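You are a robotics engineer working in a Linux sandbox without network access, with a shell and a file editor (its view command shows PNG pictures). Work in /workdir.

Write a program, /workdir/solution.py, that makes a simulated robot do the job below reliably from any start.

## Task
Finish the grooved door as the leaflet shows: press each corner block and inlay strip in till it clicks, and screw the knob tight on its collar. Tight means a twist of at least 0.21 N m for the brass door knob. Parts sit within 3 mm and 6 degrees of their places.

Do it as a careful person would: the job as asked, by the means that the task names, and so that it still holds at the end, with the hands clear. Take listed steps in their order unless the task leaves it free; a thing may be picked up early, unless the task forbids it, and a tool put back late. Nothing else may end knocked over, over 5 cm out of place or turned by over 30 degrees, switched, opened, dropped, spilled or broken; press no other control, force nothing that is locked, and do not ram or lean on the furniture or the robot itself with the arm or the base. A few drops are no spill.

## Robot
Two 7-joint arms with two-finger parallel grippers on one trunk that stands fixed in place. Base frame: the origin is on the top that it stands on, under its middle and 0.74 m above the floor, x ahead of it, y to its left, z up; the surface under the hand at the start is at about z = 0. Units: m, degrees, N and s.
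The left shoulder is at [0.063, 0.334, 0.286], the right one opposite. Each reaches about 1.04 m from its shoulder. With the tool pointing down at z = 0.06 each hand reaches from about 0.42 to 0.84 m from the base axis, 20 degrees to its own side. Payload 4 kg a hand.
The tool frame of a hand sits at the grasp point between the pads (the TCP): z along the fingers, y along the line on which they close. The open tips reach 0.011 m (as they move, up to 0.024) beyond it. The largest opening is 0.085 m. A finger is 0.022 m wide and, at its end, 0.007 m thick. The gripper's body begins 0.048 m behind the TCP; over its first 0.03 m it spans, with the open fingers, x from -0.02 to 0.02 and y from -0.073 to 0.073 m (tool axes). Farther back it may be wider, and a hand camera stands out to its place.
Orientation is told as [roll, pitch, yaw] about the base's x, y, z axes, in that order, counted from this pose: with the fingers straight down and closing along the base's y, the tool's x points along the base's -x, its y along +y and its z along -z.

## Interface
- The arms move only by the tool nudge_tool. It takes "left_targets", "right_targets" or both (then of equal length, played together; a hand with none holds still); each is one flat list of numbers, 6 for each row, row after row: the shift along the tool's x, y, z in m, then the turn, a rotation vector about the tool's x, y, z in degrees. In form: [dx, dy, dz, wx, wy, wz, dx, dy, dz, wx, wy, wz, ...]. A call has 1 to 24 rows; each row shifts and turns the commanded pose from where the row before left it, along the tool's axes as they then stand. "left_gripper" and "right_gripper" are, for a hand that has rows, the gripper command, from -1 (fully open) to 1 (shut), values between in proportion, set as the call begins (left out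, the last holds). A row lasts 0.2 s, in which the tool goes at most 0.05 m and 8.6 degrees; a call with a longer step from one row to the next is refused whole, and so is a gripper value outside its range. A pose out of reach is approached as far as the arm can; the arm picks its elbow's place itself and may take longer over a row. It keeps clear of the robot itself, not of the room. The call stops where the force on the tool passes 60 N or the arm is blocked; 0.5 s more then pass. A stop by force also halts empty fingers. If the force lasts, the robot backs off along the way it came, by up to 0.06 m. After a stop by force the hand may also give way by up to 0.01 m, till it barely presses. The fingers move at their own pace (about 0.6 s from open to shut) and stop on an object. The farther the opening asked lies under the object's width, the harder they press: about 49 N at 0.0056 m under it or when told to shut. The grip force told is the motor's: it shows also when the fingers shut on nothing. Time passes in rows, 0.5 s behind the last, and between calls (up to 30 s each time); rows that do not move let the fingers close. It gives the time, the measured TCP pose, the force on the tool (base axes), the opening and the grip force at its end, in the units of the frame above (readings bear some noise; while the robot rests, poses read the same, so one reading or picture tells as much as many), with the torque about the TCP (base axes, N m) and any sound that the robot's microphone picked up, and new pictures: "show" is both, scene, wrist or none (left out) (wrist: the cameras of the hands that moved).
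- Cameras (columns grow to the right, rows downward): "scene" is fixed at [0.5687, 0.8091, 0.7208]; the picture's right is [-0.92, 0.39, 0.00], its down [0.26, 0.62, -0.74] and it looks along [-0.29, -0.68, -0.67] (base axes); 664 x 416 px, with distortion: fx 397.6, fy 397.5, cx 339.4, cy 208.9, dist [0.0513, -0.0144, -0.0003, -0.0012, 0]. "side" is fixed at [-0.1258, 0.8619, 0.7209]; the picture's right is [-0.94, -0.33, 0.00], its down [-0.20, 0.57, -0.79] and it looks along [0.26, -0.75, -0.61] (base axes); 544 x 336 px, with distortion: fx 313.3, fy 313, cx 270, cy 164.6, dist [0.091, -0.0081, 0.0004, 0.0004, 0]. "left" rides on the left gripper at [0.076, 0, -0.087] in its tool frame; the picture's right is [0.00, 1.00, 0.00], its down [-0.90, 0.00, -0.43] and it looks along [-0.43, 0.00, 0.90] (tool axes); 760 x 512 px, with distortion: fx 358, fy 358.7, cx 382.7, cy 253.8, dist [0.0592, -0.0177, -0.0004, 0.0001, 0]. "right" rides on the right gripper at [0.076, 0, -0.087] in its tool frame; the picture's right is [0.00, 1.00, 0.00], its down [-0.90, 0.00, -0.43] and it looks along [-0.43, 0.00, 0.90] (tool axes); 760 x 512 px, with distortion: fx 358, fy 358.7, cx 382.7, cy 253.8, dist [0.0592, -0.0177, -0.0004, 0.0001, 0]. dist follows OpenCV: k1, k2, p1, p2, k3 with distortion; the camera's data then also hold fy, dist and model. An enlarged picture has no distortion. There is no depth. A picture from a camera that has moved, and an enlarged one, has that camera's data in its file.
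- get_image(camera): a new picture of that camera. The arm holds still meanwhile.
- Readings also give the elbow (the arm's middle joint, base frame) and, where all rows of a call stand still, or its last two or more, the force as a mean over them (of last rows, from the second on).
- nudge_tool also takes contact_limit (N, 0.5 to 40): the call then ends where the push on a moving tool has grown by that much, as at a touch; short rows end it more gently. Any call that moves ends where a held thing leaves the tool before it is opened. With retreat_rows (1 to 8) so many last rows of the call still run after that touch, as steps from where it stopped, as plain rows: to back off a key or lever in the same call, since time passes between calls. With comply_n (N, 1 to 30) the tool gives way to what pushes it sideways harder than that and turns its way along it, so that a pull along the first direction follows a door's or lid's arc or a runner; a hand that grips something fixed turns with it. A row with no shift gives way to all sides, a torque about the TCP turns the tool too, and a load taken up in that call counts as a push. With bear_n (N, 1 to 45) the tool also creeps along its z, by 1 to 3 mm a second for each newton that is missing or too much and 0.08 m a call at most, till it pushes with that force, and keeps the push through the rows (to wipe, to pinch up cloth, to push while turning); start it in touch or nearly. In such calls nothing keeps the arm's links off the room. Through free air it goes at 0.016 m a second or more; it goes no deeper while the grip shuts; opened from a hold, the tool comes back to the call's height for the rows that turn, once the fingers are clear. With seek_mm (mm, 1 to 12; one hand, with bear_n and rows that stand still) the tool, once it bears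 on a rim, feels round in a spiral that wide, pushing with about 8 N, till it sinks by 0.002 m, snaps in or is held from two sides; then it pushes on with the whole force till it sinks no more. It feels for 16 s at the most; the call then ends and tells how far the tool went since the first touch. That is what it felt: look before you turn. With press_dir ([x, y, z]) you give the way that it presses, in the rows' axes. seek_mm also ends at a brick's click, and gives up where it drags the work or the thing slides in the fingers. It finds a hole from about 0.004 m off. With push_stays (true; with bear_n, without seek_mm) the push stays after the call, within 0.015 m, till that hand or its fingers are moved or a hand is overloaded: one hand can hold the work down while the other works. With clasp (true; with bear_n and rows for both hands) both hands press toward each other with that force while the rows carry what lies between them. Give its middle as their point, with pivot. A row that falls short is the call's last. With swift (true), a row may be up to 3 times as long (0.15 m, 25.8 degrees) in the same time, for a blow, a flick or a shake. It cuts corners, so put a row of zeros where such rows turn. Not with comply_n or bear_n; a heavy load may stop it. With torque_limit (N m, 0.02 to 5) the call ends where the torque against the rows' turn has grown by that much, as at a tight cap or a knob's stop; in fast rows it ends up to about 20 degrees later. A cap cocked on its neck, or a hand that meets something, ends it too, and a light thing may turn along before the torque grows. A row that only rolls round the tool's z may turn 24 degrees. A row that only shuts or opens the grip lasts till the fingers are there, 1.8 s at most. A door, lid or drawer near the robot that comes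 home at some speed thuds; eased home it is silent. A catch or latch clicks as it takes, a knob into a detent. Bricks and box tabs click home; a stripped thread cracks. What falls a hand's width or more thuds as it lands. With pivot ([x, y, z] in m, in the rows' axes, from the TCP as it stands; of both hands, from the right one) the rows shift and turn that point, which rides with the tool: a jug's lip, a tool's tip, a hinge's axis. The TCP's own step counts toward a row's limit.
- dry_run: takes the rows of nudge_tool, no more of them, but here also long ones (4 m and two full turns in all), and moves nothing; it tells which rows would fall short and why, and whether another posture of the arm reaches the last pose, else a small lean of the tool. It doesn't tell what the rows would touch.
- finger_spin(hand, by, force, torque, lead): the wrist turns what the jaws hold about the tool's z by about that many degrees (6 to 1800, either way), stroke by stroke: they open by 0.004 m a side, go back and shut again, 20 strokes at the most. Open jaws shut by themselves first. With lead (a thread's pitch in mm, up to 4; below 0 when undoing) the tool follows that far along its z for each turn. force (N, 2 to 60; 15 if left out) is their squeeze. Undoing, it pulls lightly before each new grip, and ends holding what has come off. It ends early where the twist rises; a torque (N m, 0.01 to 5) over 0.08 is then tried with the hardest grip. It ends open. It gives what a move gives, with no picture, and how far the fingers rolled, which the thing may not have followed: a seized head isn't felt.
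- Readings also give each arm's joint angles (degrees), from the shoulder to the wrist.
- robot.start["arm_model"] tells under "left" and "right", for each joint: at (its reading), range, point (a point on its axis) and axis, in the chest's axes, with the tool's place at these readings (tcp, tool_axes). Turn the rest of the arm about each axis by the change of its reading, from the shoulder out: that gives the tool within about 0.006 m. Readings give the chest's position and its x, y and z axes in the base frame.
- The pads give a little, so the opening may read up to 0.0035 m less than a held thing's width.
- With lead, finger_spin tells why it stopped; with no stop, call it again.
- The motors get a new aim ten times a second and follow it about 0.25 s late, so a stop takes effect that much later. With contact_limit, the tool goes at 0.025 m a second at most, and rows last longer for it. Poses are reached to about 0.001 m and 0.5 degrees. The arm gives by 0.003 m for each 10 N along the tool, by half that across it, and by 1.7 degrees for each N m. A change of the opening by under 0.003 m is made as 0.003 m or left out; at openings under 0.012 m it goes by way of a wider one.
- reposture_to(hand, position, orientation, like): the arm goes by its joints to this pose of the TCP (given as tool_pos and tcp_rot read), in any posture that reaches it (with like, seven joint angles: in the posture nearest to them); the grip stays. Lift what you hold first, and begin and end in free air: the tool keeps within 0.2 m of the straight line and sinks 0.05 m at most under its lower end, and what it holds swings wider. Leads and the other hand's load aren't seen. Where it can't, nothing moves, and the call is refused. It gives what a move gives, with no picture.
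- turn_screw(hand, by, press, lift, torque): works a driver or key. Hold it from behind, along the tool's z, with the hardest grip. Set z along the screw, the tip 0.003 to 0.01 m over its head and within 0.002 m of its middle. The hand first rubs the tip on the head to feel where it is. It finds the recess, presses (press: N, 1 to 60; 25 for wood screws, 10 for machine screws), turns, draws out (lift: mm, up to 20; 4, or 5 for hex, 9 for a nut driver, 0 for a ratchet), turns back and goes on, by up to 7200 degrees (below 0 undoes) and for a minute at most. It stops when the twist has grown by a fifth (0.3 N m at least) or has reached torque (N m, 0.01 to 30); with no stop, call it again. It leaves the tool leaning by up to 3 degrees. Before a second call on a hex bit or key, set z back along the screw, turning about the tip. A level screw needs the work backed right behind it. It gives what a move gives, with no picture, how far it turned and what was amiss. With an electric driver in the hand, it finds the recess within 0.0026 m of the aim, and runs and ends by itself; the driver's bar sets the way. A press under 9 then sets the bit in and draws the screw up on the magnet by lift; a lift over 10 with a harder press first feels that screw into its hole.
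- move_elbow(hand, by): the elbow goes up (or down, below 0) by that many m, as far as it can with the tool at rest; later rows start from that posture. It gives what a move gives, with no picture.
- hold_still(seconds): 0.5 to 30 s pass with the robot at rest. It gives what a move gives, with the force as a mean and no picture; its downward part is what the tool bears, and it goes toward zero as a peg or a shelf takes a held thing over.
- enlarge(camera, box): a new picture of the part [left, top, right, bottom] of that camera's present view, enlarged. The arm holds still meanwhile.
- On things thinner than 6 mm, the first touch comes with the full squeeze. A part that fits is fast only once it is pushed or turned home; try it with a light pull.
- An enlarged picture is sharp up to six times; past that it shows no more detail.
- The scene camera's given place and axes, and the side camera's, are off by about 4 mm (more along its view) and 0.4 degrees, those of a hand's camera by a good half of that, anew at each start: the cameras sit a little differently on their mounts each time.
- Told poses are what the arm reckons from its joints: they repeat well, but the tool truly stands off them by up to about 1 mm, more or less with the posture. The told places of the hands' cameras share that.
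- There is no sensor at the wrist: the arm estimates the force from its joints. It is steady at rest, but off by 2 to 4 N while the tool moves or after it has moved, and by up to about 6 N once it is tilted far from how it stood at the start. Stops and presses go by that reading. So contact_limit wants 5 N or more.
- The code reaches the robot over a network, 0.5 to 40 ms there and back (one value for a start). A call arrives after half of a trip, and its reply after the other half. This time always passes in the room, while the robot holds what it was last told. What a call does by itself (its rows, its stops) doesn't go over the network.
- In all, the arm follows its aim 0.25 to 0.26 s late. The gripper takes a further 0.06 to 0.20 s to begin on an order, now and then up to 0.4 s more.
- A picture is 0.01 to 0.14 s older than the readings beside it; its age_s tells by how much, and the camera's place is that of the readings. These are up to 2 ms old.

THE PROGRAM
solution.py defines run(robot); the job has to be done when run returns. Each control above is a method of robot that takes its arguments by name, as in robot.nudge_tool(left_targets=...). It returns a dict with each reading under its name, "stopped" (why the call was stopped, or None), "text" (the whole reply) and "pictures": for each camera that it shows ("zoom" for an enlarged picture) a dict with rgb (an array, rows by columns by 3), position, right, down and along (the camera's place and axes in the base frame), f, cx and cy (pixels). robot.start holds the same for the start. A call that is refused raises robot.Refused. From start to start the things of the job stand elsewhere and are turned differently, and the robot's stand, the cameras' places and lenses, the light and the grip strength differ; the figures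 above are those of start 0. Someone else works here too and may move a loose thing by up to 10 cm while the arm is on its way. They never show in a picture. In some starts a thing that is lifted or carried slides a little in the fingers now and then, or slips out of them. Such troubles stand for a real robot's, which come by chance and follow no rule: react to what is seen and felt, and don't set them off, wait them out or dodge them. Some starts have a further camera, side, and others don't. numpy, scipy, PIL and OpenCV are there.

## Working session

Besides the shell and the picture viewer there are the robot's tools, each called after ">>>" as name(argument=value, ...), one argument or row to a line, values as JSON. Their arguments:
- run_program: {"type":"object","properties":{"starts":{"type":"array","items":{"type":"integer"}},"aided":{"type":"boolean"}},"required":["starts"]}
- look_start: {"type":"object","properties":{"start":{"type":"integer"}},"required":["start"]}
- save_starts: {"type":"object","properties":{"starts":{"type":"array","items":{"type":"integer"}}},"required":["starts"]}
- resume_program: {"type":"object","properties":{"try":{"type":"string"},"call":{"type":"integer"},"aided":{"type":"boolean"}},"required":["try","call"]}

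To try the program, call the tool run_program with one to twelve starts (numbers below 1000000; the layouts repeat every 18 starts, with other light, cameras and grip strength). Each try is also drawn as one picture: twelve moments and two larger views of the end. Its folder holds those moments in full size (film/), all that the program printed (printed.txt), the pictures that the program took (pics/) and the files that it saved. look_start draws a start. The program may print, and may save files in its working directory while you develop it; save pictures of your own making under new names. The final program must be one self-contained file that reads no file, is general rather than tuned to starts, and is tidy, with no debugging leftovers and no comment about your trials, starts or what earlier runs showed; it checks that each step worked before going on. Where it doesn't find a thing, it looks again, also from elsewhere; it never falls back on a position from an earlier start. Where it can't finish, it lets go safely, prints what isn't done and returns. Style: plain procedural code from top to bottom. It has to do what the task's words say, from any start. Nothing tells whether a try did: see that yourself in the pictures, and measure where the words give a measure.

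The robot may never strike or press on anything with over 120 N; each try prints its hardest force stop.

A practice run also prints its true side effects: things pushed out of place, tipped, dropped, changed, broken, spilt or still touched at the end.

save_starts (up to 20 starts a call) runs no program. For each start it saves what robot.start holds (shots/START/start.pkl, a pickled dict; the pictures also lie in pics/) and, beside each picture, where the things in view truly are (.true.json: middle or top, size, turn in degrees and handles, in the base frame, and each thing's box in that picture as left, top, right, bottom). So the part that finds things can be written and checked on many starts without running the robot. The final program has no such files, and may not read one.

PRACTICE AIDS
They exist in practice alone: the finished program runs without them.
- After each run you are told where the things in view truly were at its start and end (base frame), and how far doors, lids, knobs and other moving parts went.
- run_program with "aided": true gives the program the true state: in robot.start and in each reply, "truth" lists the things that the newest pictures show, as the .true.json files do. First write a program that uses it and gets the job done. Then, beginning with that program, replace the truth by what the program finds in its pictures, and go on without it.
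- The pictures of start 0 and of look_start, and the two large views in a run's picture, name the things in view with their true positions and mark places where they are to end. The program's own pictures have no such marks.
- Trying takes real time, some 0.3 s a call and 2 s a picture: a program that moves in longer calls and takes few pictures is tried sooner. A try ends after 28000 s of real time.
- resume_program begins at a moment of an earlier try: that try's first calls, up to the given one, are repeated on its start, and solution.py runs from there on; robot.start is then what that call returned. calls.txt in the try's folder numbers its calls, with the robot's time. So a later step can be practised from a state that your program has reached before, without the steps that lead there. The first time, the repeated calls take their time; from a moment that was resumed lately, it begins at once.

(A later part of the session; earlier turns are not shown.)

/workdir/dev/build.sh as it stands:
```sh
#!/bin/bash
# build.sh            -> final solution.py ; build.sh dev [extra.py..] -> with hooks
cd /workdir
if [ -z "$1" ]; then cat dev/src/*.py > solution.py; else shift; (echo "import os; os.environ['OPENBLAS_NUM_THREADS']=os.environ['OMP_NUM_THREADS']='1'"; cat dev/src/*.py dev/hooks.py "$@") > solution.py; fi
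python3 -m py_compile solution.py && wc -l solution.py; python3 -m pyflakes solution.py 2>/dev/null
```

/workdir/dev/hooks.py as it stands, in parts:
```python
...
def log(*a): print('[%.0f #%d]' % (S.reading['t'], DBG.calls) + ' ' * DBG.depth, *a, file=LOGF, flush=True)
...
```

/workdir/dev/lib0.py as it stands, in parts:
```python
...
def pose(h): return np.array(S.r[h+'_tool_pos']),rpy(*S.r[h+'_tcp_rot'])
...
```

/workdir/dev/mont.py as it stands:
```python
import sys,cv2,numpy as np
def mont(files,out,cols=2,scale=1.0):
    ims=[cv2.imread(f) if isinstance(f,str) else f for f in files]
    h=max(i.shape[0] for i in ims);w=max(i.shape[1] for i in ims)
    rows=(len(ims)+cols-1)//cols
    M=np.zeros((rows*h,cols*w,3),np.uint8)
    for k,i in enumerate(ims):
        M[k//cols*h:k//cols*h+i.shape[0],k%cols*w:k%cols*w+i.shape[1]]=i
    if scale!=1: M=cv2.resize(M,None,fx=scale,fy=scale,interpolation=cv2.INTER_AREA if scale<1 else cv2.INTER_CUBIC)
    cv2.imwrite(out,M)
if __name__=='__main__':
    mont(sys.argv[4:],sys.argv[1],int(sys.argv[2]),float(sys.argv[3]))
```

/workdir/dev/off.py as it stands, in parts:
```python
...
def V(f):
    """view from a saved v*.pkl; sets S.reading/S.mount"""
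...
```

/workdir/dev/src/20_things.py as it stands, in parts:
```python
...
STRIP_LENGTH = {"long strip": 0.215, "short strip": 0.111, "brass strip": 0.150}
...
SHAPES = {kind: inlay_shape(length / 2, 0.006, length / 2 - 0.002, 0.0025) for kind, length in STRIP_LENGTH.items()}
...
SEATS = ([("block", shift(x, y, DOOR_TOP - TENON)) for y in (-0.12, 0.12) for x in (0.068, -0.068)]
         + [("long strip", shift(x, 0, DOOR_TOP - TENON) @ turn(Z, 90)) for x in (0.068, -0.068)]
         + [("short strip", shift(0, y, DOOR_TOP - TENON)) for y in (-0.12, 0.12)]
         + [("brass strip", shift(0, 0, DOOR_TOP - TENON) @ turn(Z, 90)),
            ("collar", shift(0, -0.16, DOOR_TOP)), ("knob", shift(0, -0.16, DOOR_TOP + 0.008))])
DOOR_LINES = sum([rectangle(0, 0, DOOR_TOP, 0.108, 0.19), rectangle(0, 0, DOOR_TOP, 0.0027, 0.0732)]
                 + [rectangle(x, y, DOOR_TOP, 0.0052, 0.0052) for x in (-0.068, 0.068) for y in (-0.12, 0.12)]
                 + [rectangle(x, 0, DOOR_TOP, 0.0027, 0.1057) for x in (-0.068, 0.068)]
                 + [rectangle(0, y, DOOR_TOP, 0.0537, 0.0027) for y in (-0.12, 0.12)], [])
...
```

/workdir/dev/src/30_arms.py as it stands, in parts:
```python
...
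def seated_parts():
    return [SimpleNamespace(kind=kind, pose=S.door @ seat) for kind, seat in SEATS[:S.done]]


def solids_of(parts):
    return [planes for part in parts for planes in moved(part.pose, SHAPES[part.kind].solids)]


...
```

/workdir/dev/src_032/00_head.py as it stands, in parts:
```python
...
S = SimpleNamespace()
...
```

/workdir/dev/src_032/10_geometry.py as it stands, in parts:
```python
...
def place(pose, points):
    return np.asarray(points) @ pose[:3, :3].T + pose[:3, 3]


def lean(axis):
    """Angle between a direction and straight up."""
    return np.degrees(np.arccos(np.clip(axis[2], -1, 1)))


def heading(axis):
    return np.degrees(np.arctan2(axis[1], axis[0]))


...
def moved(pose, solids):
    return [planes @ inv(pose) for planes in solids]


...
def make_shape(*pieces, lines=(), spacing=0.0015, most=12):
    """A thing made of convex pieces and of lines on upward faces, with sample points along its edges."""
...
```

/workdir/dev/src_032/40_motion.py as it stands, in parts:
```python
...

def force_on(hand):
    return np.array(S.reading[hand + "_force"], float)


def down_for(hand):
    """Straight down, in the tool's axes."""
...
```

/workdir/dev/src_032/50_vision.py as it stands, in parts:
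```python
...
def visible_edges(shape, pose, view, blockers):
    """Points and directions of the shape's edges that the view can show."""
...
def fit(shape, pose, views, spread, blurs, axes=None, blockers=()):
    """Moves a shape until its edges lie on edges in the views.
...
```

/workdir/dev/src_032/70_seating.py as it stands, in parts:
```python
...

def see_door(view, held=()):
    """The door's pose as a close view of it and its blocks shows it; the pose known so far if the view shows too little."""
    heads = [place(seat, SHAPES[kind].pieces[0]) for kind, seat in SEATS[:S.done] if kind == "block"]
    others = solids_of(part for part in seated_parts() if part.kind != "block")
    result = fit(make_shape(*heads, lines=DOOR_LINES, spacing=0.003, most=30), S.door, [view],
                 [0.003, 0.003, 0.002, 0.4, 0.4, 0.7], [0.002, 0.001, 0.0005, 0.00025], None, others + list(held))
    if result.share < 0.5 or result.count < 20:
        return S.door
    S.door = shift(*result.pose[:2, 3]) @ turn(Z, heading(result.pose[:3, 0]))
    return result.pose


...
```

```bash
cd /workdir; cat > dev/tdoor.py <<'E'
exec(open('/workdir/dev/off.py').read())
import re
def variant(view,held,gate,strips):
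    seated=[(k,s) for k,s in SEATS[:S.done] if k=='block' or (strips and k in STRIP_LENGTH)]
    heads=[place(s,SHAPES[k].pieces[0]) for k,s in seated]
    others=solids_of(p for p in seated_parts() if not (p.kind=='block' or (strips and p.kind in STRIP_LENGTH)))+list(held)
    shape=make_shape(*heads,lines=DOOR_LINES,spacing=0.003,most=30)
    sp=np.array([0.003,0.003])
    if gate:
        t=visible_edges(shape,S.door,view,view.blockers+others)[1]
        sp=np.where((np.abs(t@S.door[:3,[1,0]])>0.9).sum(0)>=8,0.003,0.0001)
    r=fit(shape,S.door,[view],np.r_[sp,0.002,0.4,0.4,0.7],[0.002,0.001,0.0005,0.00025],S.door,others)
    return r
out=[]
dirs=sorted(glob.glob('/workdir/runs/03[013]_start*')+glob.glob('/workdir/runs/02[78]_start*'))[int(sys.argv[1])::2]
for d in dirs:
    rows=[]
    for l in open(d+'/log.txt'):
        m=re.search(r'see_door -> P\(\[([^\]]*)\].* v(\d+)',l)
        if m: rows.append((int(m.group(2)),[float(x) for x in m.group(1).split()]))
    med=np.median([r[1] for r in rows],0)
    for n,_ in rows:
        f=d+'/v%03d.pkl'%n
        if not os.path.exists(f): continue
        v=V(f)
        if not 5<=S.done<=9 or not any(S.load.values()): continue
        load=[x for x in S.load.values() if x][0]
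        held=moved(v.tool@load.grip,SHAPES[load.kind].solids)
        if S.done==8 and abs(S.door[1,3]*1e3-med[1])>3: S.door[1,3]=med[1]/1e3
        R=[variant(v,held,*a) for a in ((0,0),(1,0),(1,1))]
        out.append((d[-12:],n,S.done,[np.r_[r.pose[:3,3]*1e3-med,r.share,r.count,heading(r.pose[:3,0])-heading(S.door[:3,0]),lean(r.pose[:3,2])] for r in R]))
pickle.dump(out,open('/tmp/tdoor%s.pkl'%sys.argv[1],'wb'))
E
cat dev/par.sh; time dev/par.sh dev/tdoor.py; python3 - <<'E'
import pickle,numpy as np
np.set_printoptions(precision=2,suppress=True,linewidth=170)
O=pickle.load(open('/tmp/tdoor0.pkl','rb'))+pickle.load(open('/tmp/tdoor1.pkl','rb'))
for done in (5,6,7,8,9):
    A=np.array([o[3] for o in O if o[2]==done]); print('done',done,len(A))
    for k in range(3): print('  ',k,'rms',np.sqrt((A[:,k,:3]**2).mean(0)),'max',np.abs(A[:,k,:3]).max(0),'share min/mean',A[:,k,3].min().round(2),A[:,k,3].mean().round(2),'n',np.median(A[:,k,4]),'yaw',A[:,k,5].std().round(2),'lean',A[:,k,6].mean().round(2))
E
```

```text
#!/bin/bash
export OMP_NUM_THREADS=1 OPENBLAS_NUM_THREADS=1; cd /workdir; s=$1; shift
(python3 $s 0 "$@" > /tmp/a.txt 2>&1 &  python3 $s 1 "$@" > /tmp/b.txt 2>&1; wait); cat /tmp/a.txt /tmp/b.txt
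done 5 135
   0 rms [0.54 0.51 0.41] max [2.29 1.76 1.52] share min/mean 0.62 0.84 n 112.0 yaw 0.13 lean 0.19
   1 rms [0.54 0.51 0.41] max [2.29 1.76 1.52] share min/mean 0.62 0.84 n 112.0 yaw 0.13 lean 0.19
   2 rms [0.53 0.51 0.41] max [2.29 1.76 1.54] share min/mean 0.68 0.8 n 172.0 yaw 0.13 lean 0.2
done 6 118
   0 rms [0.58 0.37 0.42] max [1.44 1.36 1.16] share min/mean 0.63 0.79 n 150.5 yaw 0.14 lean 0.18
   1 rms [0.58 0.37 0.42] max [1.44 1.36 1.16] share min/mean 0.63 0.79 n 150.5 yaw 0.14 lean 0.18
   2 rms [0.56 0.37 0.43] max [1.41 1.37 1.13] share min/mean 0.59 0.76 n 264.0 yaw 0.14 lean 0.2
done 7 125
   0 rms [0.57 0.4  0.48] max [1.48 1.49 1.58] share min/mean 0.61 0.79 n 146.0 yaw 0.14 lean 0.17
   1 rms [0.57 0.4  0.48] max [1.48 1.49 1.58] share min/mean 0.61 0.79 n 146.0 yaw 0.14 lean 0.17
   2 rms [0.56 0.4  0.5 ] max [1.44 1.49 1.51] share min/mean 0.57 0.75 n 259.0 yaw 0.14 lean 0.19
done 8 130
   0 rms [0.54 0.36 0.39] max [1.81 0.88 2.48] share min/mean 0.58 0.81 n 25.0 yaw 0.13 lean 0.11
   1 rms [0.54 0.37 0.33] max [1.81 0.95 2.49] share min/mean 0.6 0.81 n 25.0 yaw 0.13 lean 0.11
   2 rms [0.41 0.37 0.26] max [1.31 0.96 0.7 ] share min/mean 0.53 0.67 n 206.5 yaw 0.13 lean 0.18
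done 9 106
   0 rms [0.58 0.41 0.36] max [1.84 1.37 0.95] share min/mean 0.63 0.78 n 135.5 yaw 0.1 lean 0.15
   1 rms [0.58 0.41 0.36] max [1.84 1.37 0.95] share min/mean 0.63 0.78 n 135.5 yaw 0.1 lean 0.15
   2 rms [0.58 0.41 0.42] max [1.88 1.34 1.04] share min/mean 0.53 0.74 n 437.5 yaw 0.09 lean 0.17
real	0m55.328s
user	1m39.132s
sys	0m3.292s
```

```bash
cd /workdir; python3 - <<'E'
p='dev/src/70_seating.py'; s=open(p).read()
a=s.index('def see_door('); b=s.index('    if result.share < 0.5 or result.count < 20:')
s=s[:a]+'''def see_door(view, held=()):
    """The door's pose as a close view of it and its inlays shows it; what the view does not show stays as known so far."""
    heads = [place(seat, SHAPES[kind].pieces[0]) for kind, seat in SEATS[:S.done] if kind != "collar"]
    shape = make_shape(*heads, lines=DOOR_LINES, spacing=0.003, most=30)
    blockers = solids_of(part for part in seated_parts() if part.kind == "collar") + list(held)
    tangents = visible_edges(shape, S.door, view, view.blockers + blockers)[1]
    edges_across = (np.abs(tangents @ S.door[:3, [1, 0]]) > 0.9).sum(0)
    spread = np.r_[np.where(edges_across >= 8, 0.003, 0.0001), 0.002, 0.4, 0.4, 0.7]
    result = fit(shape, S.door, [view], spread, [0.002, 0.001, 0.0005, 0.00025], S.door, blockers)
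'''+s[b:].replace('result.share < 0.5 or result.count < 20','result.share < 0.45 or result.count < 20',1)
open(p,'w').write(s)
E
cat > /tmp/t.py <<'E'
exec(open('/workdir/dev/off.py').read())
import re
out=[]
for d in sorted(glob.glob('/workdir/runs/03[013]_start*'))[int(sys.argv[1])::2]:
    rows=[]
    for l in open(d+'/log.txt'):
        m=re.search(r'see_door -> P\(\[([^\]]*)\].* v(\d+)',l)
        if m: rows.append((int(m.group(2)),np.array([float(x) for x in m.group(1).split()])))
    for n,old in rows:
        v=V(d+'/v%03d.pkl'%n)
        loads=[x for x in S.load.values() if x]
        held=moved(v.tool@loads[0].grip,SHAPES[loads[0].kind].solids) if loads else moved(S.door@SEATS[S.done][1],SHAPES[SEATS[S.done][0]].solids)
        t=time.process_time(); before=S.door; p=see_door(v,held)
        out.append(np.r_[S.done,p[:3,3]*1e3-old,p is before,time.process_time()-t])
A=np.array(out)
for k in range(11):
    a=A[A[:,0]==k]; print(k,len(a),np.abs(a[:,1:4]).mean(0).round(2),np.abs(a[:,1:4]).max(0).round(2),'rejected',int(a[:,4].sum()),'cpu',a[:,5].max().round(2))
E
dev/par.sh /tmp/t.py; dev/build.sh; awk 'length>125' solution.py | wc -l; diff <(cat dev/final_032.py) solution.py
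```

```text
0 29 [0.03 0.02 0.03] [0.05 0.05 0.05] rejected 0 cpu 0.05
1 29 [0.02 0.02 0.02] [0.05 0.05 0.05] rejected 0 cpu 0.05
2 29 [0.02 0.02 0.02] [0.05 0.05 0.05] rejected 0 cpu 0.05
3 30 [0.03 0.03 0.03] [0.05 0.05 0.05] rejected 0 cpu 0.05
4 37 [0.03 0.02 0.03] [0.05 0.05 0.05] rejected 0 cpu 0.06
5 36 [0.03 0.02 0.04] [0.07 0.14 0.16] rejected 0 cpu 0.07
6 32 [0.06 0.04 0.08] [0.12 0.1  0.27] rejected 0 cpu 0.08
7 32 [0.05 0.04 0.09] [0.21 0.09 0.29] rejected 0 cpu 0.08
8 40 [0.1  0.09 0.12] [0.37 0.43 0.52] rejected 0 cpu 0.09
9 45 [0.05 0.05 0.1 ] [0.2  0.12 0.45] rejected 0 cpu 0.11
10 60 [0.05 0.05 0.12] [0.16 0.17 0.55] rejected 0 cpu 0.11
0 28 [0.03 0.02 0.03] [0.05 0.05 0.05] rejected 0 cpu 0.04
1 30 [0.02 0.02 0.02] [0.05 0.05 0.05] rejected 0 cpu 0.05
2 30 [0.03 0.03 0.02] [0.05 0.05 0.05] rejected 0 cpu 0.05
3 34 [0.03 0.02 0.02] [0.05 0.05 0.05] rejected 0 cpu 0.06
4 33 [0.03 0.02 0.02] [0.05 0.05 0.06] rejected 0 cpu 0.06
5 31 [0.04 0.05 0.04] [0.56 0.57 0.21] rejected 0 cpu 0.07
6 30 [0.06 0.03 0.07] [0.18 0.08 0.24] rejected 0 cpu 0.08
7 37 [0.05 0.03 0.08] [0.13 0.08 0.24] rejected 0 cpu 0.08
8 34 [0.2  0.24 0.24] [1.29 4.25 3.03] rejected 0 cpu 0.08
9 40 [0.06 0.05 0.14] [0.36 0.17 0.56] rejected 0 cpu 0.11
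10 53 [0.05 0.05 0.14] [0.17 0.13 0.5 ] rejected 0 cpu 0.12
2043 solution.py
0
1717,1722c1717,1725
<     """The door's pose as a close view of it and its blocks shows it; the pose known so far if the view shows too little."""
<     heads = [place(seat, SHAPES[kind].pieces[0]) for kind, seat in SEATS[:S.done] if kind == "block"]
<     others = solids_of(part for part in seated_parts() if part.kind != "block")
<     result = fit(make_shape(*heads, lines=DOOR_LINES, spacing=0.003, most=30), S.door, [view],
<                  [0.003, 0.003, 0.002, 0.4, 0.4, 0.7], [0.002, 0.001, 0.0005, 0.00025], None, others + list(held))
<     if result.share < 0.5 or result.count < 20:
---
>     """The door's pose as a close view of it and its inlays shows it; what the view does not show stays as known so far."""
>     heads = [place(seat, SHAPES[kind].pieces[0]) for kind, seat in SEATS[:S.done] if kind != "collar"]
>     shape = make_shape(*heads, lines=DOOR_LINES, spacing=0.003, most=30)
>     blockers = solids_of(part for part in seated_parts() if part.kind == "collar") + list(held)
>     tangents = visible_edges(shape, S.door, view, view.blockers + blockers)[1]
>     edges_across = (np.abs(tangents @ S.door[:3, [1, 0]]) > 0.9).sum(0)
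>     spread = np.r_[np.where(edges_across >= 8, 0.003, 0.0001), 0.002, 0.4, 0.4, 0.7]
>     result = fit(shape, S.door, [view], spread, [0.002, 0.001, 0.0005, 0.00025], S.door, blockers)
>     if result.share < 0.45 or result.count < 20:
```

```bash
cd /workdir; cat dev/src/*.py | cmp - solution.py && echo "final build"; grep -c "dev hooks\|pickle\|open(" solution.py; python3 -m pyflakes solution.py; grep -n "edges_across" solution.py; ls runs | tail -3; df -h . | tail -1
```

```text
final build
0
1722:    edges_across = (np.abs(tangents @ S.door[:3, [1, 0]]) > 0.9).sum(0)
1723:    spread = np.r_[np.where(edges_across >= 8, 0.003, 0.0001), 0.002, 0.4, 0.4, 0.7]
033_start258
033_start261
033_start263
/dev/vda        252G   45G   37G  56% /
python3.13: No module named pyflakes
```

```bash
cd /workdir; cat > dev/lint.py <<'E'
import ast,builtins,symtable,collections
src=open('/workdir/solution.py').read(); tree=ast.parse(src)
loads=collections.Counter(n.id for n in ast.walk(tree) if isinstance(n,ast.Name) and isinstance(n.ctx,ast.Load))
top=symtable.symtable(src,'s','exec'); G={s.get_name() for s in top.get_symbols() if s.is_assigned() or s.is_imported()}
print('unused globals:',[g for g in sorted(G) if not loads[g] and g!='run'])
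defs=collections.Counter(n.name for n in tree.body if isinstance(n,(ast.FunctionDef,ast.ClassDef))); print('defined twice:',[k for k,v in defs.items() if v>1])
def walk(t):
    for s in t.get_symbols():
        if s.is_global() and s.is_referenced() and s.get_name() not in G and not hasattr(builtins,s.get_name()): print('UNDEFINED',t.get_name(),s.get_name())
    for c in t.get_children(): walk(c)
walk(top)
for f in ast.walk(tree):
    if isinstance(f,ast.FunctionDef):
        st={n.id for n in ast.walk(f) if isinstance(n,ast.Name) and isinstance(n.ctx,ast.Store)}|{a.arg for a in f.args.args}
        ld={n.id for n in ast.walk(f) if isinstance(n,ast.Name) and isinstance(n.ctx,ast.Load)}
        if st-ld-{'_'}: print('unused local',f.name,st-ld-{'_'})
print('prints:',[l.strip() for l in src.split('\n') if 'print(' in l])
E
python3 dev/lint.py; grep -n -i -E "#.*(run [0-9]|start [0-9]|trial|earlier|todo|debug)" solution.py; sed -n 1,27p solution.py
```

```text
unused globals: ['force_on']
defined twice: []
prints: ['print("Mishap: %s." % trouble)', 'print("Not done: %s." % ", ".join(kind for kind, _ in SEATS[S.done:]))', 'print("The door is finished.")']
"""Finish the grooved door: corner blocks, inlay strips, collar and knob, in the leaflet's order.

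Lengths are in metres, angles in degrees and forces in newtons. A pose is a 4x4 matrix in the base frame.
A part's own frame has its origin in the middle of its underside, z up through its head and x along its length.
"""
from itertools import combinations, product
from types import SimpleNamespace

import cv2
import numpy as np
from numpy.linalg import inv, norm
from scipy.spatial import ConvexHull
from scipy.spatial.distance import cdist
from scipy.spatial.transform import Rotation

HANDS = ("left", "right")
OTHER = {"left": "right", "right": "left"}
X, Y, Z = np.eye(3)

# What the robot knows at the moment; run() fills it.
S = SimpleNamespace()


class Trouble(Exception):
    """A step did not work out; the caller looks again and tries anew."""
```

```bash
cd /workdir; python3 - <<'E'
p='dev/src/40_motion.py'; s=open(p).read()
old='''def force_on(hand):
    return np.array(S.reading[hand + "_force"], float)


'''
assert s.count(old)==1; open(p,'w').write(s.replace(old,''))
E
dev/build.sh; python3 dev/lint.py | head -2; cp solution.py dev/final_034.py
```

```text
2039 solution.py
unused globals: []
defined twice: []
```

>>> run_program(
  starts=[270,271,272,273,274,275,276,277,278,279,280,281],
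)

```text
start 270: the program ran to its end; ended at 1012 s after 723 calls; force stops 0; side effects: none; picture: runs/034_start270/film.png
truly, at the start (base frame, m): knob collar middle [0.092, -0.224, 0.004], turned -107.0 degrees; corner block middle [0.125, -0.425, 0.008], turned 88.0 degrees; corner block middle [0.422, -0.094, 0.008], turned 166.0 degrees; corner block middle [0.418, -0.139, 0.008], turned -172.0 degrees; corner block middle [0.344, -0.225, 0.009], turned -172.0 degrees; long inlay strip middle [0.28, 0.26, 0.014], turned 0.0 degrees; long inlay strip middle [0.32, 0.231, 0.006], turned -180.0 degrees; short inlay strip middle [0.389, -0.469, 0.006], turned 32.0 degrees; short inlay strip middle [0.263, -0.532, 0.006], turned 60.0 degrees; brass inlay strip middle [0.277, 0.485, 0.006], turned -88.0 degrees; brass door knob middle [0.306, -0.463, 0.015], turned -176.0 degrees; leaflet middle [0.573, 0.039, 0.133], turned -90.0 degrees; short strip board middle [0.307, -0.287, 0.006], turned -93.0 degrees; grooved laminate door middle [0.28, 0.0, 0.018], turned -90.0 degrees
truly, at the end (base frame, m): knob collar middle [0.28, -0.159, 0.022], turned -167.0 degrees; corner block middle [0.212, 0.12, 0.02], turned 0.0 degrees; corner block middle [0.348, 0.12, 0.02], turned 180.0 degrees; corner block middle [0.348, -0.12, 0.02], turned 180.0 degrees; corner block middle [0.212, -0.12, 0.02], turned -90.0 degrees; long inlay strip middle [0.212, 0.0, 0.02], turned -90.0 degrees; long inlay strip middle [0.348, 0.0, 0.02], turned 90.0 degrees; short inlay strip middle [0.28, -0.12, 0.02], turned 90.0 degrees; short inlay strip middle [0.28, 0.12, 0.02], turned 90.0 degrees; brass inlay strip middle [0.28, 0.0, 0.02], turned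 90.0 degrees; brass door knob middle [0.28, -0.16, 0.041], turned -120.0 degrees; short strip board middle [0.307, -0.287, 0.006], turned -93.0 degrees; long strip board middle [0.28, 0.305, 0.006], turned -90.0 degrees
Mishap: the right hand was stopped on its way.
Mishap: the right hand was stopped on its way.
The door is finished.

start 271: the program ran to its end; ended at 827 s after 579 calls; force stops 0; side effects: none; picture: runs/034_start271/film.png
truly, at the start (base frame, m): knob collar middle [0.123, -0.221, 0.004], turned -75.0 degrees; corner block middle [0.647, -0.115, 0.008], turned -179.0 degrees; corner block middle [0.479, 0.039, 0.008], turned 11.0 degrees; corner block middle [0.57, -0.14, 0.008], turned 12.0 degrees; corner block middle [0.339, -0.235, 0.008], turned 140.0 degrees; long inlay strip middle [0.379, 0.393, 0.014], turned 3.0 degrees; long inlay strip middle [0.377, 0.438, 0.014], turned 3.0 degrees; short inlay strip middle [0.281, -0.102, 0.014], turned -87.0 degrees; short inlay strip middle [0.397, -0.297, 0.006], turned 105.0 degrees; brass inlay strip middle [0.24, 0.605, 0.006], turned -86.0 degrees; brass door knob middle [0.479, -0.236, 0.015], turned -157.0 degrees; leaflet middle [0.614, 0.15, 0.133], turned -90.0 degrees; grooved laminate door middle [0.33, 0.15, 0.018], turned -90.0 degrees; short strip board middle [0.345, -0.131, 0.006], turned -87.0 degrees
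truly, at the end (base frame, m): knob collar middle [0.329, -0.01, 0.022], turned -137.0 degrees; corner block middle [0.263, 0.271, 0.02], turned -90.0 degrees; corner block middle [0.397, 0.03, 0.02], turned 0.0 degrees; corner block middle [0.399, 0.27, 0.02], turned 0.0 degrees; corner block middle [0.261, 0.031, 0.02], turned 180.0 degrees; long inlay strip middle [0.398, 0.15, 0.02], turned -90.0 degrees; long inlay strip middle [0.262, 0.151, 0.02], turned -90.0 degrees; short inlay strip middle [0.329, 0.03, 0.02], turned -90.0 degrees; short inlay strip middle [0.331, 0.27, 0.02], turned 90.0 degrees; brass inlay strip middle [0.33, 0.15, 0.02], turned 90.0 degrees; brass door knob middle [0.329, -0.01, 0.041], turned -126.0 degrees; short strip board middle [0.346, -0.131, 0.006], turned -87.0 degrees; long strip board middle [0.376, 0.438, 0.006], turned -87.0 degrees
The door is finished.

start 272: the program ran to its end; ended at 902 s after 626 calls; force stops 0; side effects: none; picture: runs/034_start272/film.png
truly, at the start (base frame, m): knob collar middle [0.515, -0.217, 0.004], turned -17.0 degrees; corner block middle [0.504, -0.271, 0.008], turned 34.0 degrees; corner block middle [0.596, -0.192, 0.008], turned -8.0 degrees; corner block middle [0.212, -0.315, 0.008], turned -56.0 degrees; corner block middle [0.313, -0.275, 0.008], turned 55.0 degrees; long inlay strip middle [0.292, 0.392, 0.014], turned 6.0 degrees; long inlay strip middle [0.287, 0.437, 0.014], turned 6.0 degrees; short inlay strip middle [0.085, -0.184, 0.006], turned 90.0 degrees; short inlay strip middle [0.394, -0.314, 0.006], turned 29.0 degrees; brass inlay strip middle [0.311, 0.59, 0.006], turned -26.0 degrees; brass door knob middle [0.284, -0.375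, 0.015], turned -144.0 degrees; leaflet middle [0.615, 0.052, 0.133], turned -92.0 degrees; grooved laminate door middle [0.33, 0.15, 0.018], turned -90.0 degrees; short strip board middle [0.348, -0.142, 0.006], turned -90.0 degrees
truly, at the end (base frame, m): knob collar middle [0.329, -0.009, 0.022], turned 14.0 degrees; corner block middle [0.399, 0.27, 0.02], turned 90.0 degrees; corner block middle [0.263, 0.271, 0.02], turned -90.0 degrees; corner block middle [0.261, 0.031, 0.02], turned 180.0 degrees; long inlay strip middle [0.398, 0.15, 0.02], turned -90.0 degrees; long inlay strip middle [0.262, 0.151, 0.02], turned -90.0 degrees; short inlay strip middle [0.329, 0.03, 0.02], turned -90.0 degrees; short inlay strip middle [0.331, 0.27, 0.02], turned -91.0 degrees; brass inlay strip middle [0.33, 0.15, 0.02], turned -90.0 degrees; brass door knob middle [0.329, -0.01, 0.041], turned -166.0 degrees; long strip board middle [0.288, 0.436, 0.006], turned -85.0 degrees; short strip board middle [0.348, -0.142, 0.006], turned -90.0 degrees
Mishap: the fingers did not close properly on the long strip.
The door is finished.

start 273: the program ran to its end; ended at 1903 s after 1086 calls; force stops 0; side effects: none; picture: runs/034_start273/film.png
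truly, at the start (base frame, m): knob collar middle [0.119, -0.21, 0.004], turned -115.0 degrees; corner block middle [0.467, -0.398, 0.008], turned 4.0 degrees; corner block middle [0.443, 0.037, 0.008], turned 38.0 degrees; corner block middle [0.345, -0.388, 0.008], turned -42.0 degrees; corner block middle [0.289, -0.418, 0.008], turned -49.0 degrees; long inlay strip middle [0.132, 0.215, 0.006], turned 1.0 degrees; long inlay strip middle [0.263, 0.299, 0.014], turned 1.0 degrees; short inlay strip middle [0.213, -0.493, 0.006], turned 82.0 degrees; short inlay strip middle [0.574, -0.229, 0.006], turned 101.0 degrees; brass inlay strip middle [0.32, 0.447, 0.006], turned -38.0 degrees; brass door knob middle [0.506, -0.318, 0.015], turned 22.0 degrees; leaflet middle [0.578, 0.046, 0.133], turned -90.0 degrees; short strip board middle [0.298, -0.293, 0.006], turned -90.0 degrees; grooved laminate door middle [0.28, 0.0, 0.018], turned -90.0 degrees
truly, at the end (base frame, m): knob collar middle [0.28, -0.16, 0.022], turned -175.0 degrees; corner block middle [0.348, 0.12, 0.02], turned 90.0 degrees; corner block middle [0.348, -0.12, 0.02], turned 0.0 degrees; corner block middle [0.212, -0.12, 0.02], turned 0.0 degrees; corner block middle [0.212, 0.12, 0.02], turned 90.0 degrees; long inlay strip middle [0.348, 0.0, 0.02], turned 90.0 degrees; long inlay strip middle [0.212, 0.0, 0.02], turned 90.0 degrees; short inlay strip middle [0.28, -0.12, 0.02], turned 90.0 degrees; short inlay strip middle [0.28, 0.12, 0.02], turned 90.0 degrees; brass inlay strip middle [0.28, 0.0, 0.02], turned -90.0 degrees; brass door knob middle [0.28, -0.16, 0.041], turned 34.0 degrees; short strip board middle [0.297, -0.293, 0.006], turned -90.0 degrees; long strip board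 middle [0.263, 0.298, 0.006], turned -89.0 degrees
Mishap: the left hand was stopped on its way.
Mishap: the right hand was stopped on its way.
Mishap: the right hand was stopped on its way.
Mishap: no short strip was found.
Mishap: no short strip was found.
The door is finished.

start 274: the program ran to its end; ended at 992 s after 712 calls; force stops 0; side effects: none; picture: runs/034_start274/film.png
truly, at the start (base frame, m): knob collar middle [0.63, -0.236, 0.004], turned 33.0 degrees; corner block middle [0.165, -0.353, 0.008], turned -85.0 degrees; corner block middle [0.534, -0.294, 0.008], turned 0.0 degrees; corner block middle [0.159, -0.289, 0.008], turned -57.0 degrees; corner block middle [0.617, -0.21, 0.009], turned 32.0 degrees; long inlay strip middle [0.298, 0.274, 0.006], turned 180.0 degrees; long inlay strip middle [0.33, 0.355, 0.014], turned 0.0 degrees; short inlay strip middle [0.366, -0.17, 0.008], turned -90.0 degrees; short inlay strip middle [0.291, -0.387, 0.006], turned 61.0 degrees; brass inlay strip middle [0.292, 0.508, 0.006], turned -164.0 degrees; brass door knob middle [0.461, -0.413, 0.015], turned 161.0 degrees; leaflet middle [0.59, 0.091, 0.133], turned -97.0 degrees; grooved laminate door middle [0.33, 0.05, 0.018], turned -90.0 degrees; short strip board middle [0.348, -0.242, 0.006], turned -90.0 degrees
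truly, at the end (base frame, m): knob collar middle [0.33, -0.109, 0.022], turned 94.0 degrees; corner block middle [0.262, 0.17, 0.02], turned 90.0 degrees; corner block middle [0.398, -0.07, 0.02], turned 0.0 degrees; corner block middle [0.262, -0.07, 0.02], turned 0.0 degrees; corner block middle [0.398, 0.17, 0.02], turned 180.0 degrees; long inlay strip middle [0.398, 0.05, 0.02], turned 90.0 degrees; long inlay strip middle [0.262, 0.05, 0.02], turned -90.0 degrees; short inlay strip middle [0.33, -0.07, 0.02], turned 90.0 degrees; short inlay strip middle [0.33, 0.17, 0.02], turned 90.0 degrees; brass inlay strip middle [0.33, 0.05, 0.02], turned 90.0 degrees; brass door knob middle [0.33, -0.11, 0.041], turned -132.0 degrees; short strip board middle [0.348, -0.242, 0.006], turned -90.0 degrees; long strip board middle [0.33, 0.355, 0.006], turned -90.0 degrees
Mishap: the right hand was stopped on its way.
Mishap: the right hand was stopped on its way.
The door is finished.

start 275: the program ran to its end; ended at 941 s after 660 calls; force stops 0; side effects: none; picture: runs/034_start275/film.png
truly, at the start (base frame, m): knob collar middle [0.255, -0.317, 0.004], turned -134.0 degrees; corner block middle [0.388, -0.266, 0.008], turned 41.0 degrees; corner block middle [0.317, -0.232, 0.008], turned -51.0 degrees; corner block middle [0.488, -0.033, 0.008], turned -82.0 degrees; corner block middle [0.476, 0.027, 0.008], turned -69.0 degrees; long inlay strip middle [0.376, 0.604, 0.006], turned -11.0 degrees; long inlay strip middle [0.306, 0.441, 0.014], turned 4.0 degrees; short inlay strip middle [0.089, -0.157, 0.006], turned 119.0 degrees; short inlay strip middle [0.103, -0.015, 0.006], turned -15.0 degrees; brass inlay strip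 middle [0.303, 0.486, 0.014], turned 4.0 degrees; brass door knob middle [0.449, -0.341, 0.015], turned 124.0 degrees; leaflet middle [0.622, 0.154, 0.133], turned -90.0 degrees; grooved laminate door middle [0.33, 0.15, 0.018], turned -90.0 degrees; short strip board middle [0.348, -0.142, 0.006], turned -90.0 degrees
truly, at the end (base frame, m): knob collar middle [0.33, -0.011, 0.022], turned -133.0 degrees; corner block middle [0.398, 0.27, 0.02], turned 90.0 degrees; corner block middle [0.262, 0.27, 0.02], turned 90.0 degrees; corner block middle [0.261, 0.03, 0.02], turned -90.0 degrees; corner block middle [0.397, 0.03, 0.02], turned -90.0 degrees; long inlay strip middle [0.262, 0.15, 0.02], turned 90.0 degrees; long inlay strip middle [0.398, 0.15, 0.02], turned -90.0 degrees; short inlay strip middle [0.329, 0.03, 0.02], turned -90.0 degrees; short inlay strip middle [0.33, 0.27, 0.02], turned 90.0 degrees; brass inlay strip middle [0.33, 0.15, 0.02], turned -90.0 degrees; brass door knob middle [0.329, -0.01, 0.041], turned -162.0 degrees; long strip board middle [0.306, 0.441, 0.006], turned -86.0 degrees; short strip board middle [0.348, -0.142, 0.006], turned -90.0 degrees
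Mishap: the block is no longer where it was.
The door is finished.

start 276: the program ran to its end; ended at 854 s after 639 calls; force stops 0; side effects: none; picture: runs/034_start276/film.png
truly, at the start (base frame, m): knob collar middle [0.349, -0.24, 0.004], turned 120.0 degrees; corner block middle [0.08, -0.217, 0.008], turned -25.0 degrees; corner block middle [0.162, -0.005, 0.008], turned 55.0 degrees; corner block middle [0.108, -0.08, 0.008], turned 145.0 degrees; corner block middle [0.598, -0.199, 0.008], turned 121.0 degrees; long inlay strip middle [0.356, 0.397, 0.014], turned 0.0 degrees; long inlay strip middle [0.496, 0.544, 0.006], turned 179.0 degrees; short inlay strip middle [0.182, -0.212, 0.006], turned -163.0 degrees; short inlay strip middle [0.285, -0.155, 0.014], turned -90.0 degrees; brass inlay strip middle [0.471, 0.233, 0.006], turned -95.0 degrees; brass door knob middle [0.541, -0.148, 0.015], turned 45.0 degrees; leaflet middle [0.61, 0.172, 0.133], turned -92.0 degrees; short strip board middle [0.348, -0.142, 0.006], turned -90.0 degrees; grooved laminate door middle [0.33, 0.15, 0.018], turned -90.0 degrees
truly, at the end (base frame, m): knob collar middle [0.33, -0.01, 0.022], turned -180.0 degrees; corner block middle [0.262, 0.27, 0.02], turned -180.0 degrees; corner block middle [0.398, 0.03, 0.02], turned 0.0 degrees; corner block middle [0.262, 0.03, 0.02], turned 180.0 degrees; corner block middle [0.398, 0.27, 0.02], turned 180.0 degrees; long inlay strip middle [0.398, 0.15, 0.02], turned -90.0 degrees; long inlay strip middle [0.262, 0.15, 0.02], turned 90.0 degrees; short inlay strip middle [0.33, 0.27, 0.02], turned -90.0 degrees; short inlay strip middle [0.33, 0.03, 0.02], turned -90.0 degrees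; brass inlay strip middle [0.33, 0.15, 0.02], turned 90.0 degrees; brass door knob middle [0.33, -0.01, 0.041], turned 51.0 degrees; short strip board middle [0.348, -0.143, 0.006], turned -90.0 degrees; long strip board middle [0.356, 0.442, 0.006], turned -90.0 degrees
The door is finished.

start 277: the program ran to its end; ended at 905 s after 683 calls; force stops 0; side effects: none; picture: runs/034_start277/film.png
truly, at the start (base frame, m): knob collar middle [0.198, -0.642, 0.004], turned 135.0 degrees; corner block middle [0.073, -0.577, 0.008], turned 151.0 degrees; corner block middle [0.292, -0.651, 0.008], turned 112.0 degrees; corner block middle [0.365, -0.711, 0.008], turned 26.0 degrees; corner block middle [0.358, -0.653, 0.008], turned -115.0 degrees; long inlay strip middle [0.294, 0.163, 0.006], turned -9.0 degrees; long inlay strip middle [0.242, 0.041, 0.014], turned 1.0 degrees; short inlay strip middle [0.03, -0.675, 0.006], turned 98.0 degrees; short inlay strip middle [0.034, -0.216, 0.006], turned -16.0 degrees; brass inlay strip middle [0.241, 0.086, 0.014], turned 1.0 degrees; brass door knob middle [0.039, -0.506, 0.015], turned -124.0 degrees; leaflet middle [0.499, -0.253, 0.133], turned -93.0 degrees; long strip board middle [0.242, 0.041, 0.006], turned -89.0 degrees; grooved laminate door middle [0.23, -0.25, 0.018], turned -90.0 degrees; short strip board middle [0.248, -0.543, 0.006], turned -90.0 degrees
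truly, at the end (base frame, m): knob collar middle [0.23, -0.409, 0.022], turned -162.0 degrees; corner block middle [0.162, -0.37, 0.02], turned 180.0 degrees; corner block middle [0.298, -0.37, 0.02], turned -90.0 degrees; corner block middle [0.162, -0.13, 0.02], turned -90.0 degrees; corner block middle [0.298, -0.13, 0.02], turned 0.0 degrees; long inlay strip middle [0.162, -0.25, 0.02], turned 90.0 degrees; long inlay strip middle [0.298, -0.25, 0.02], turned 90.0 degrees; short inlay strip middle [0.23, -0.13, 0.02], turned -90.0 degrees; short inlay strip middle [0.23, -0.37, 0.02], turned 90.0 degrees; brass inlay strip middle [0.23, -0.25, 0.02], turned -90.0 degrees; brass door knob middle [0.23, -0.41, 0.041], turned -55.0 degrees; short strip board middle [0.248, -0.543, 0.006], turned -90.0 degrees; grooved laminate door middle [0.23, -0.25, 0.018], turned -90.0 degrees
The door is finished.

start 278: the program ran to its end; ended at 896 s after 656 calls; force stops 0; side effects: none; picture: runs/034_start278/film.png
truly, at the start (base frame, m): knob collar middle [0.135, -0.277, 0.004], turned 5.0 degrees; corner block middle [0.151, -0.017, 0.008], turned 157.0 degrees; corner block middle [0.371, -0.415, 0.008], turned -63.0 degrees; corner block middle [0.47, -0.146, 0.008], turned -12.0 degrees; corner block middle [0.474, -0.336, 0.008], turned -156.0 degrees; long inlay strip middle [0.285, 0.276, 0.014], turned 0.0 degrees; long inlay strip middle [0.285, 0.321, 0.014], turned 0.0 degrees; short inlay strip middle [0.341, -0.353, 0.006], turned -105.0 degrees; short inlay strip middle [0.185, -0.25, 0.006], turned 3.0 degrees; brass inlay strip middle [0.394, 0.472, 0.006], turned 12.0 degrees; brass door knob middle [0.173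, -0.415, 0.015], turned -82.0 degrees; leaflet middle [0.551, 0.104, 0.133], turned -90.0 degrees; short strip board middle [0.348, -0.243, 0.006], turned -90.0 degrees; grooved laminate door middle [0.33, 0.05, 0.018], turned -90.0 degrees
truly, at the end (base frame, m): knob collar middle [0.33, -0.11, 0.022], turned -85.0 degrees; corner block middle [0.262, -0.07, 0.02], turned -180.0 degrees; corner block middle [0.262, 0.17, 0.02], turned 0.0 degrees; corner block middle [0.398, -0.07, 0.02], turned 0.0 degrees; corner block middle [0.398, 0.17, 0.02], turned 0.0 degrees; long inlay strip middle [0.398, 0.05, 0.02], turned -90.0 degrees; long inlay strip middle [0.262, 0.05, 0.02], turned -90.0 degrees; short inlay strip middle [0.33, 0.17, 0.02], turned 90.0 degrees; short inlay strip middle [0.33, -0.07, 0.02], turned 90.0 degrees; brass inlay strip middle [0.33, 0.05, 0.02], turned 90.0 degrees; brass door knob middle [0.33, -0.11, 0.041], turned -138.0 degrees; short strip board middle [0.348, -0.243, 0.006], turned -90.0 degrees; long strip board middle [0.285, 0.321, 0.006], turned -90.0 degrees
The door is finished.

start 279: the program ran to its end; ended at 907 s after 648 calls; force stops 0; side effects: none; picture: runs/034_start279/film.png
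truly, at the start (base frame, m): knob collar middle [0.145, -0.038, 0.004], turned -152.0 degrees; corner block middle [0.147, -0.123, 0.008], turned 52.0 degrees; corner block middle [0.333, -0.239, 0.008], turned 169.0 degrees; corner block middle [0.465, -0.245, 0.008], turned 40.0 degrees; corner block middle [0.505, -0.156, 0.008], turned -76.0 degrees; long inlay strip middle [0.484, 0.14, 0.006], turned -97.0 degrees; long inlay strip middle [0.36, 0.444, 0.014], turned 1.0 degrees; short inlay strip middle [0.063, -0.201, 0.006], turned -33.0 degrees; short inlay strip middle [0.094, 0.068, 0.006], turned -146.0 degrees; brass inlay strip middle [0.228, 0.611, 0.006], turned -41.0 degrees; brass door knob middle [0.374, -0.291, 0.015], turned 170.0 degrees; short strip board middle [0.348, -0.142, 0.006], turned -90.0 degrees; leaflet middle [0.619, 0.14, 0.133], turned -90.0 degrees; grooved laminate door middle [0.33, 0.15, 0.018], turned -90.0 degrees; long strip board middle [0.36, 0.444, 0.006], turned -89.0 degrees
truly, at the end (base frame, m): knob collar middle [0.329, -0.01, 0.022], turned 117.0 degrees; corner block middle [0.262, 0.031, 0.02], turned 90.0 degrees; corner block middle [0.398, 0.27, 0.02], turned -90.0 degrees; corner block middle [0.262, 0.271, 0.02], turned 90.0 degrees; corner block middle [0.398, 0.03, 0.02], turned -90.0 degrees; long inlay strip middle [0.398, 0.15, 0.02], turned 90.0 degrees; long inlay strip middle [0.262, 0.151, 0.02], turned -90.0 degrees; short inlay strip middle [0.33, 0.27, 0.02], turned -90.0 degrees; short inlay strip middle [0.33, 0.03, 0.02], turned -90.0 degrees; brass inlay strip middle [0.33, 0.15, 0.02], turned 90.0 degrees; brass door knob middle [0.33, -0.01, 0.041], turned -165.0 degrees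; short strip board middle [0.348, -0.142, 0.006], turned -90.0 degrees; long strip board middle [0.36, 0.444, 0.006], turned -89.0 degrees
Mishap: the right hand was stopped on its way.
The door is finished.

start 280: the program ran to its end; ended at 1029 s after 715 calls; force stops 0; side effects: none; picture: runs/034_start280/film.png
truly, at the start (base frame, m): knob collar middle [0.186, 0.02, 0.004], turned 178.0 degrees; corner block middle [0.516, -0.265, 0.008], turned 105.0 degrees; corner block middle [0.061, -0.142, 0.008], turned -45.0 degrees; corner block middle [0.65, -0.099, 0.008], turned -66.0 degrees; corner block middle [0.565, -0.124, 0.008], turned 101.0 degrees; long inlay strip middle [0.241, 0.429, 0.014], turned -6.0 degrees; long inlay strip middle [0.329, 0.375, 0.006], turned 2.0 degrees; short inlay strip middle [0.198, -0.295, 0.006], turned 133.0 degrees; short inlay strip middle [0.471, 0.013, 0.006], turned 170.0 degrees; brass inlay strip middle [0.354, 0.617, 0.006], turned 19.0 degrees; brass door knob middle [0.377, -0.276, 0.015], turned 79.0 degrees; leaflet middle [0.615, 0.157, 0.133], turned -90.0 degrees; grooved laminate door middle [0.33, 0.15, 0.018], turned -90.0 degrees; short strip board middle [0.348, -0.142, 0.006], turned -90.0 degrees; long strip board middle [0.246, 0.474, 0.006], turned -96.0 degrees
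truly, at the end (base frame, m): knob collar middle [0.329, -0.009, 0.022], turned 148.0 degrees; corner block middle [0.262, 0.27, 0.02], turned 180.0 degrees; corner block middle [0.261, 0.03, 0.02], turned 0.0 degrees; corner block middle [0.398, 0.27, 0.02], turned -90.0 degrees; corner block middle [0.397, 0.03, 0.02], turned 180.0 degrees; long inlay strip middle [0.262, 0.15, 0.02], turned -90.0 degrees; long inlay strip middle [0.398, 0.15, 0.02], turned 90.0 degrees; short inlay strip middle [0.33, 0.27, 0.02], turned -90.0 degrees; short inlay strip middle [0.329, 0.03, 0.02], turned -90.0 degrees; brass inlay strip middle [0.33, 0.15, 0.02], turned -90.0 degrees; brass door knob middle [0.329, -0.01, 0.041], turned 122.0 degrees; long strip board middle [0.246, 0.474, 0.006], turned -96.0 degrees; short strip board middle [0.348, -0.142, 0.006], turned -90.0 degrees
Mishap: the right hand was stopped on its way.
Mishap: the short strip slipped out of the fingers.
Mishap: the short strip is not in its seat.
The door is finished.

start 281: the program ran to its end; ended at 1079 s after 721 calls; force stops 0; side effects: none; picture: runs/034_start281/film.png
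truly, at the start (base frame, m): knob collar middle [0.448, -0.281, 0.004], turned 103.0 degrees; corner block middle [0.464, -0.154, 0.008], turned -163.0 degrees; corner block middle [0.497, -0.094, 0.008], turned -149.0 degrees; corner block middle [0.307, -0.119, 0.009], turned 98.0 degrees; corner block middle [0.283, -0.288, 0.008], turned -124.0 degrees; long inlay strip middle [0.262, 0.355, 0.014], turned 8.0 degrees; long inlay strip middle [0.256, 0.399, 0.014], turned 8.0 degrees; short inlay strip middle [0.026, -0.176, 0.006], turned 140.0 degrees; short inlay strip middle [0.28, -0.404, 0.006], turned -102.0 degrees; brass inlay strip middle [0.247, 0.529, 0.006], turned 19.0 degrees; brass door knob middle [0.527, -0.283, 0.015], turned -179.0 degrees; grooved laminate door middle [0.28, 0.1, 0.018], turned -90.0 degrees; leaflet middle [0.556, 0.19, 0.133], turned -95.0 degrees; short strip board middle [0.298, -0.192, 0.006], turned -90.0 degrees
truly, at the end (base frame, m): knob collar middle [0.28, -0.06, 0.022], turned -167.0 degrees; corner block middle [0.212, 0.22, 0.02], turned -90.0 degrees; corner block middle [0.348, 0.22, 0.02], turned -90.0 degrees; corner block middle [0.348, -0.02, 0.02], turned 90.0 degrees; corner block middle [0.212, -0.02, 0.02], turned -90.0 degrees; long inlay strip middle [0.212, 0.1, 0.02], turned -90.0 degrees; long inlay strip middle [0.348, 0.1, 0.02], turned -90.0 degrees; short inlay strip middle [0.28, 0.22, 0.02], turned -90.0 degrees; short inlay strip middle [0.28, -0.02, 0.02], turned -90.0 degrees; brass inlay strip middle [0.28, 0.1, 0.02], turned 90.0 degrees; brass door knob middle [0.28, -0.06, 0.041], turned -91.0 degrees; long strip board middle [0.255, 0.398, 0.006], turned -82.0 degrees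; short strip board middle [0.298, -0.192, 0.006], turned -90.0 degrees
Mishap: the left hand was stopped on its way.
Mishap: the fingers did not close properly on the short strip.
The door is finished.
```

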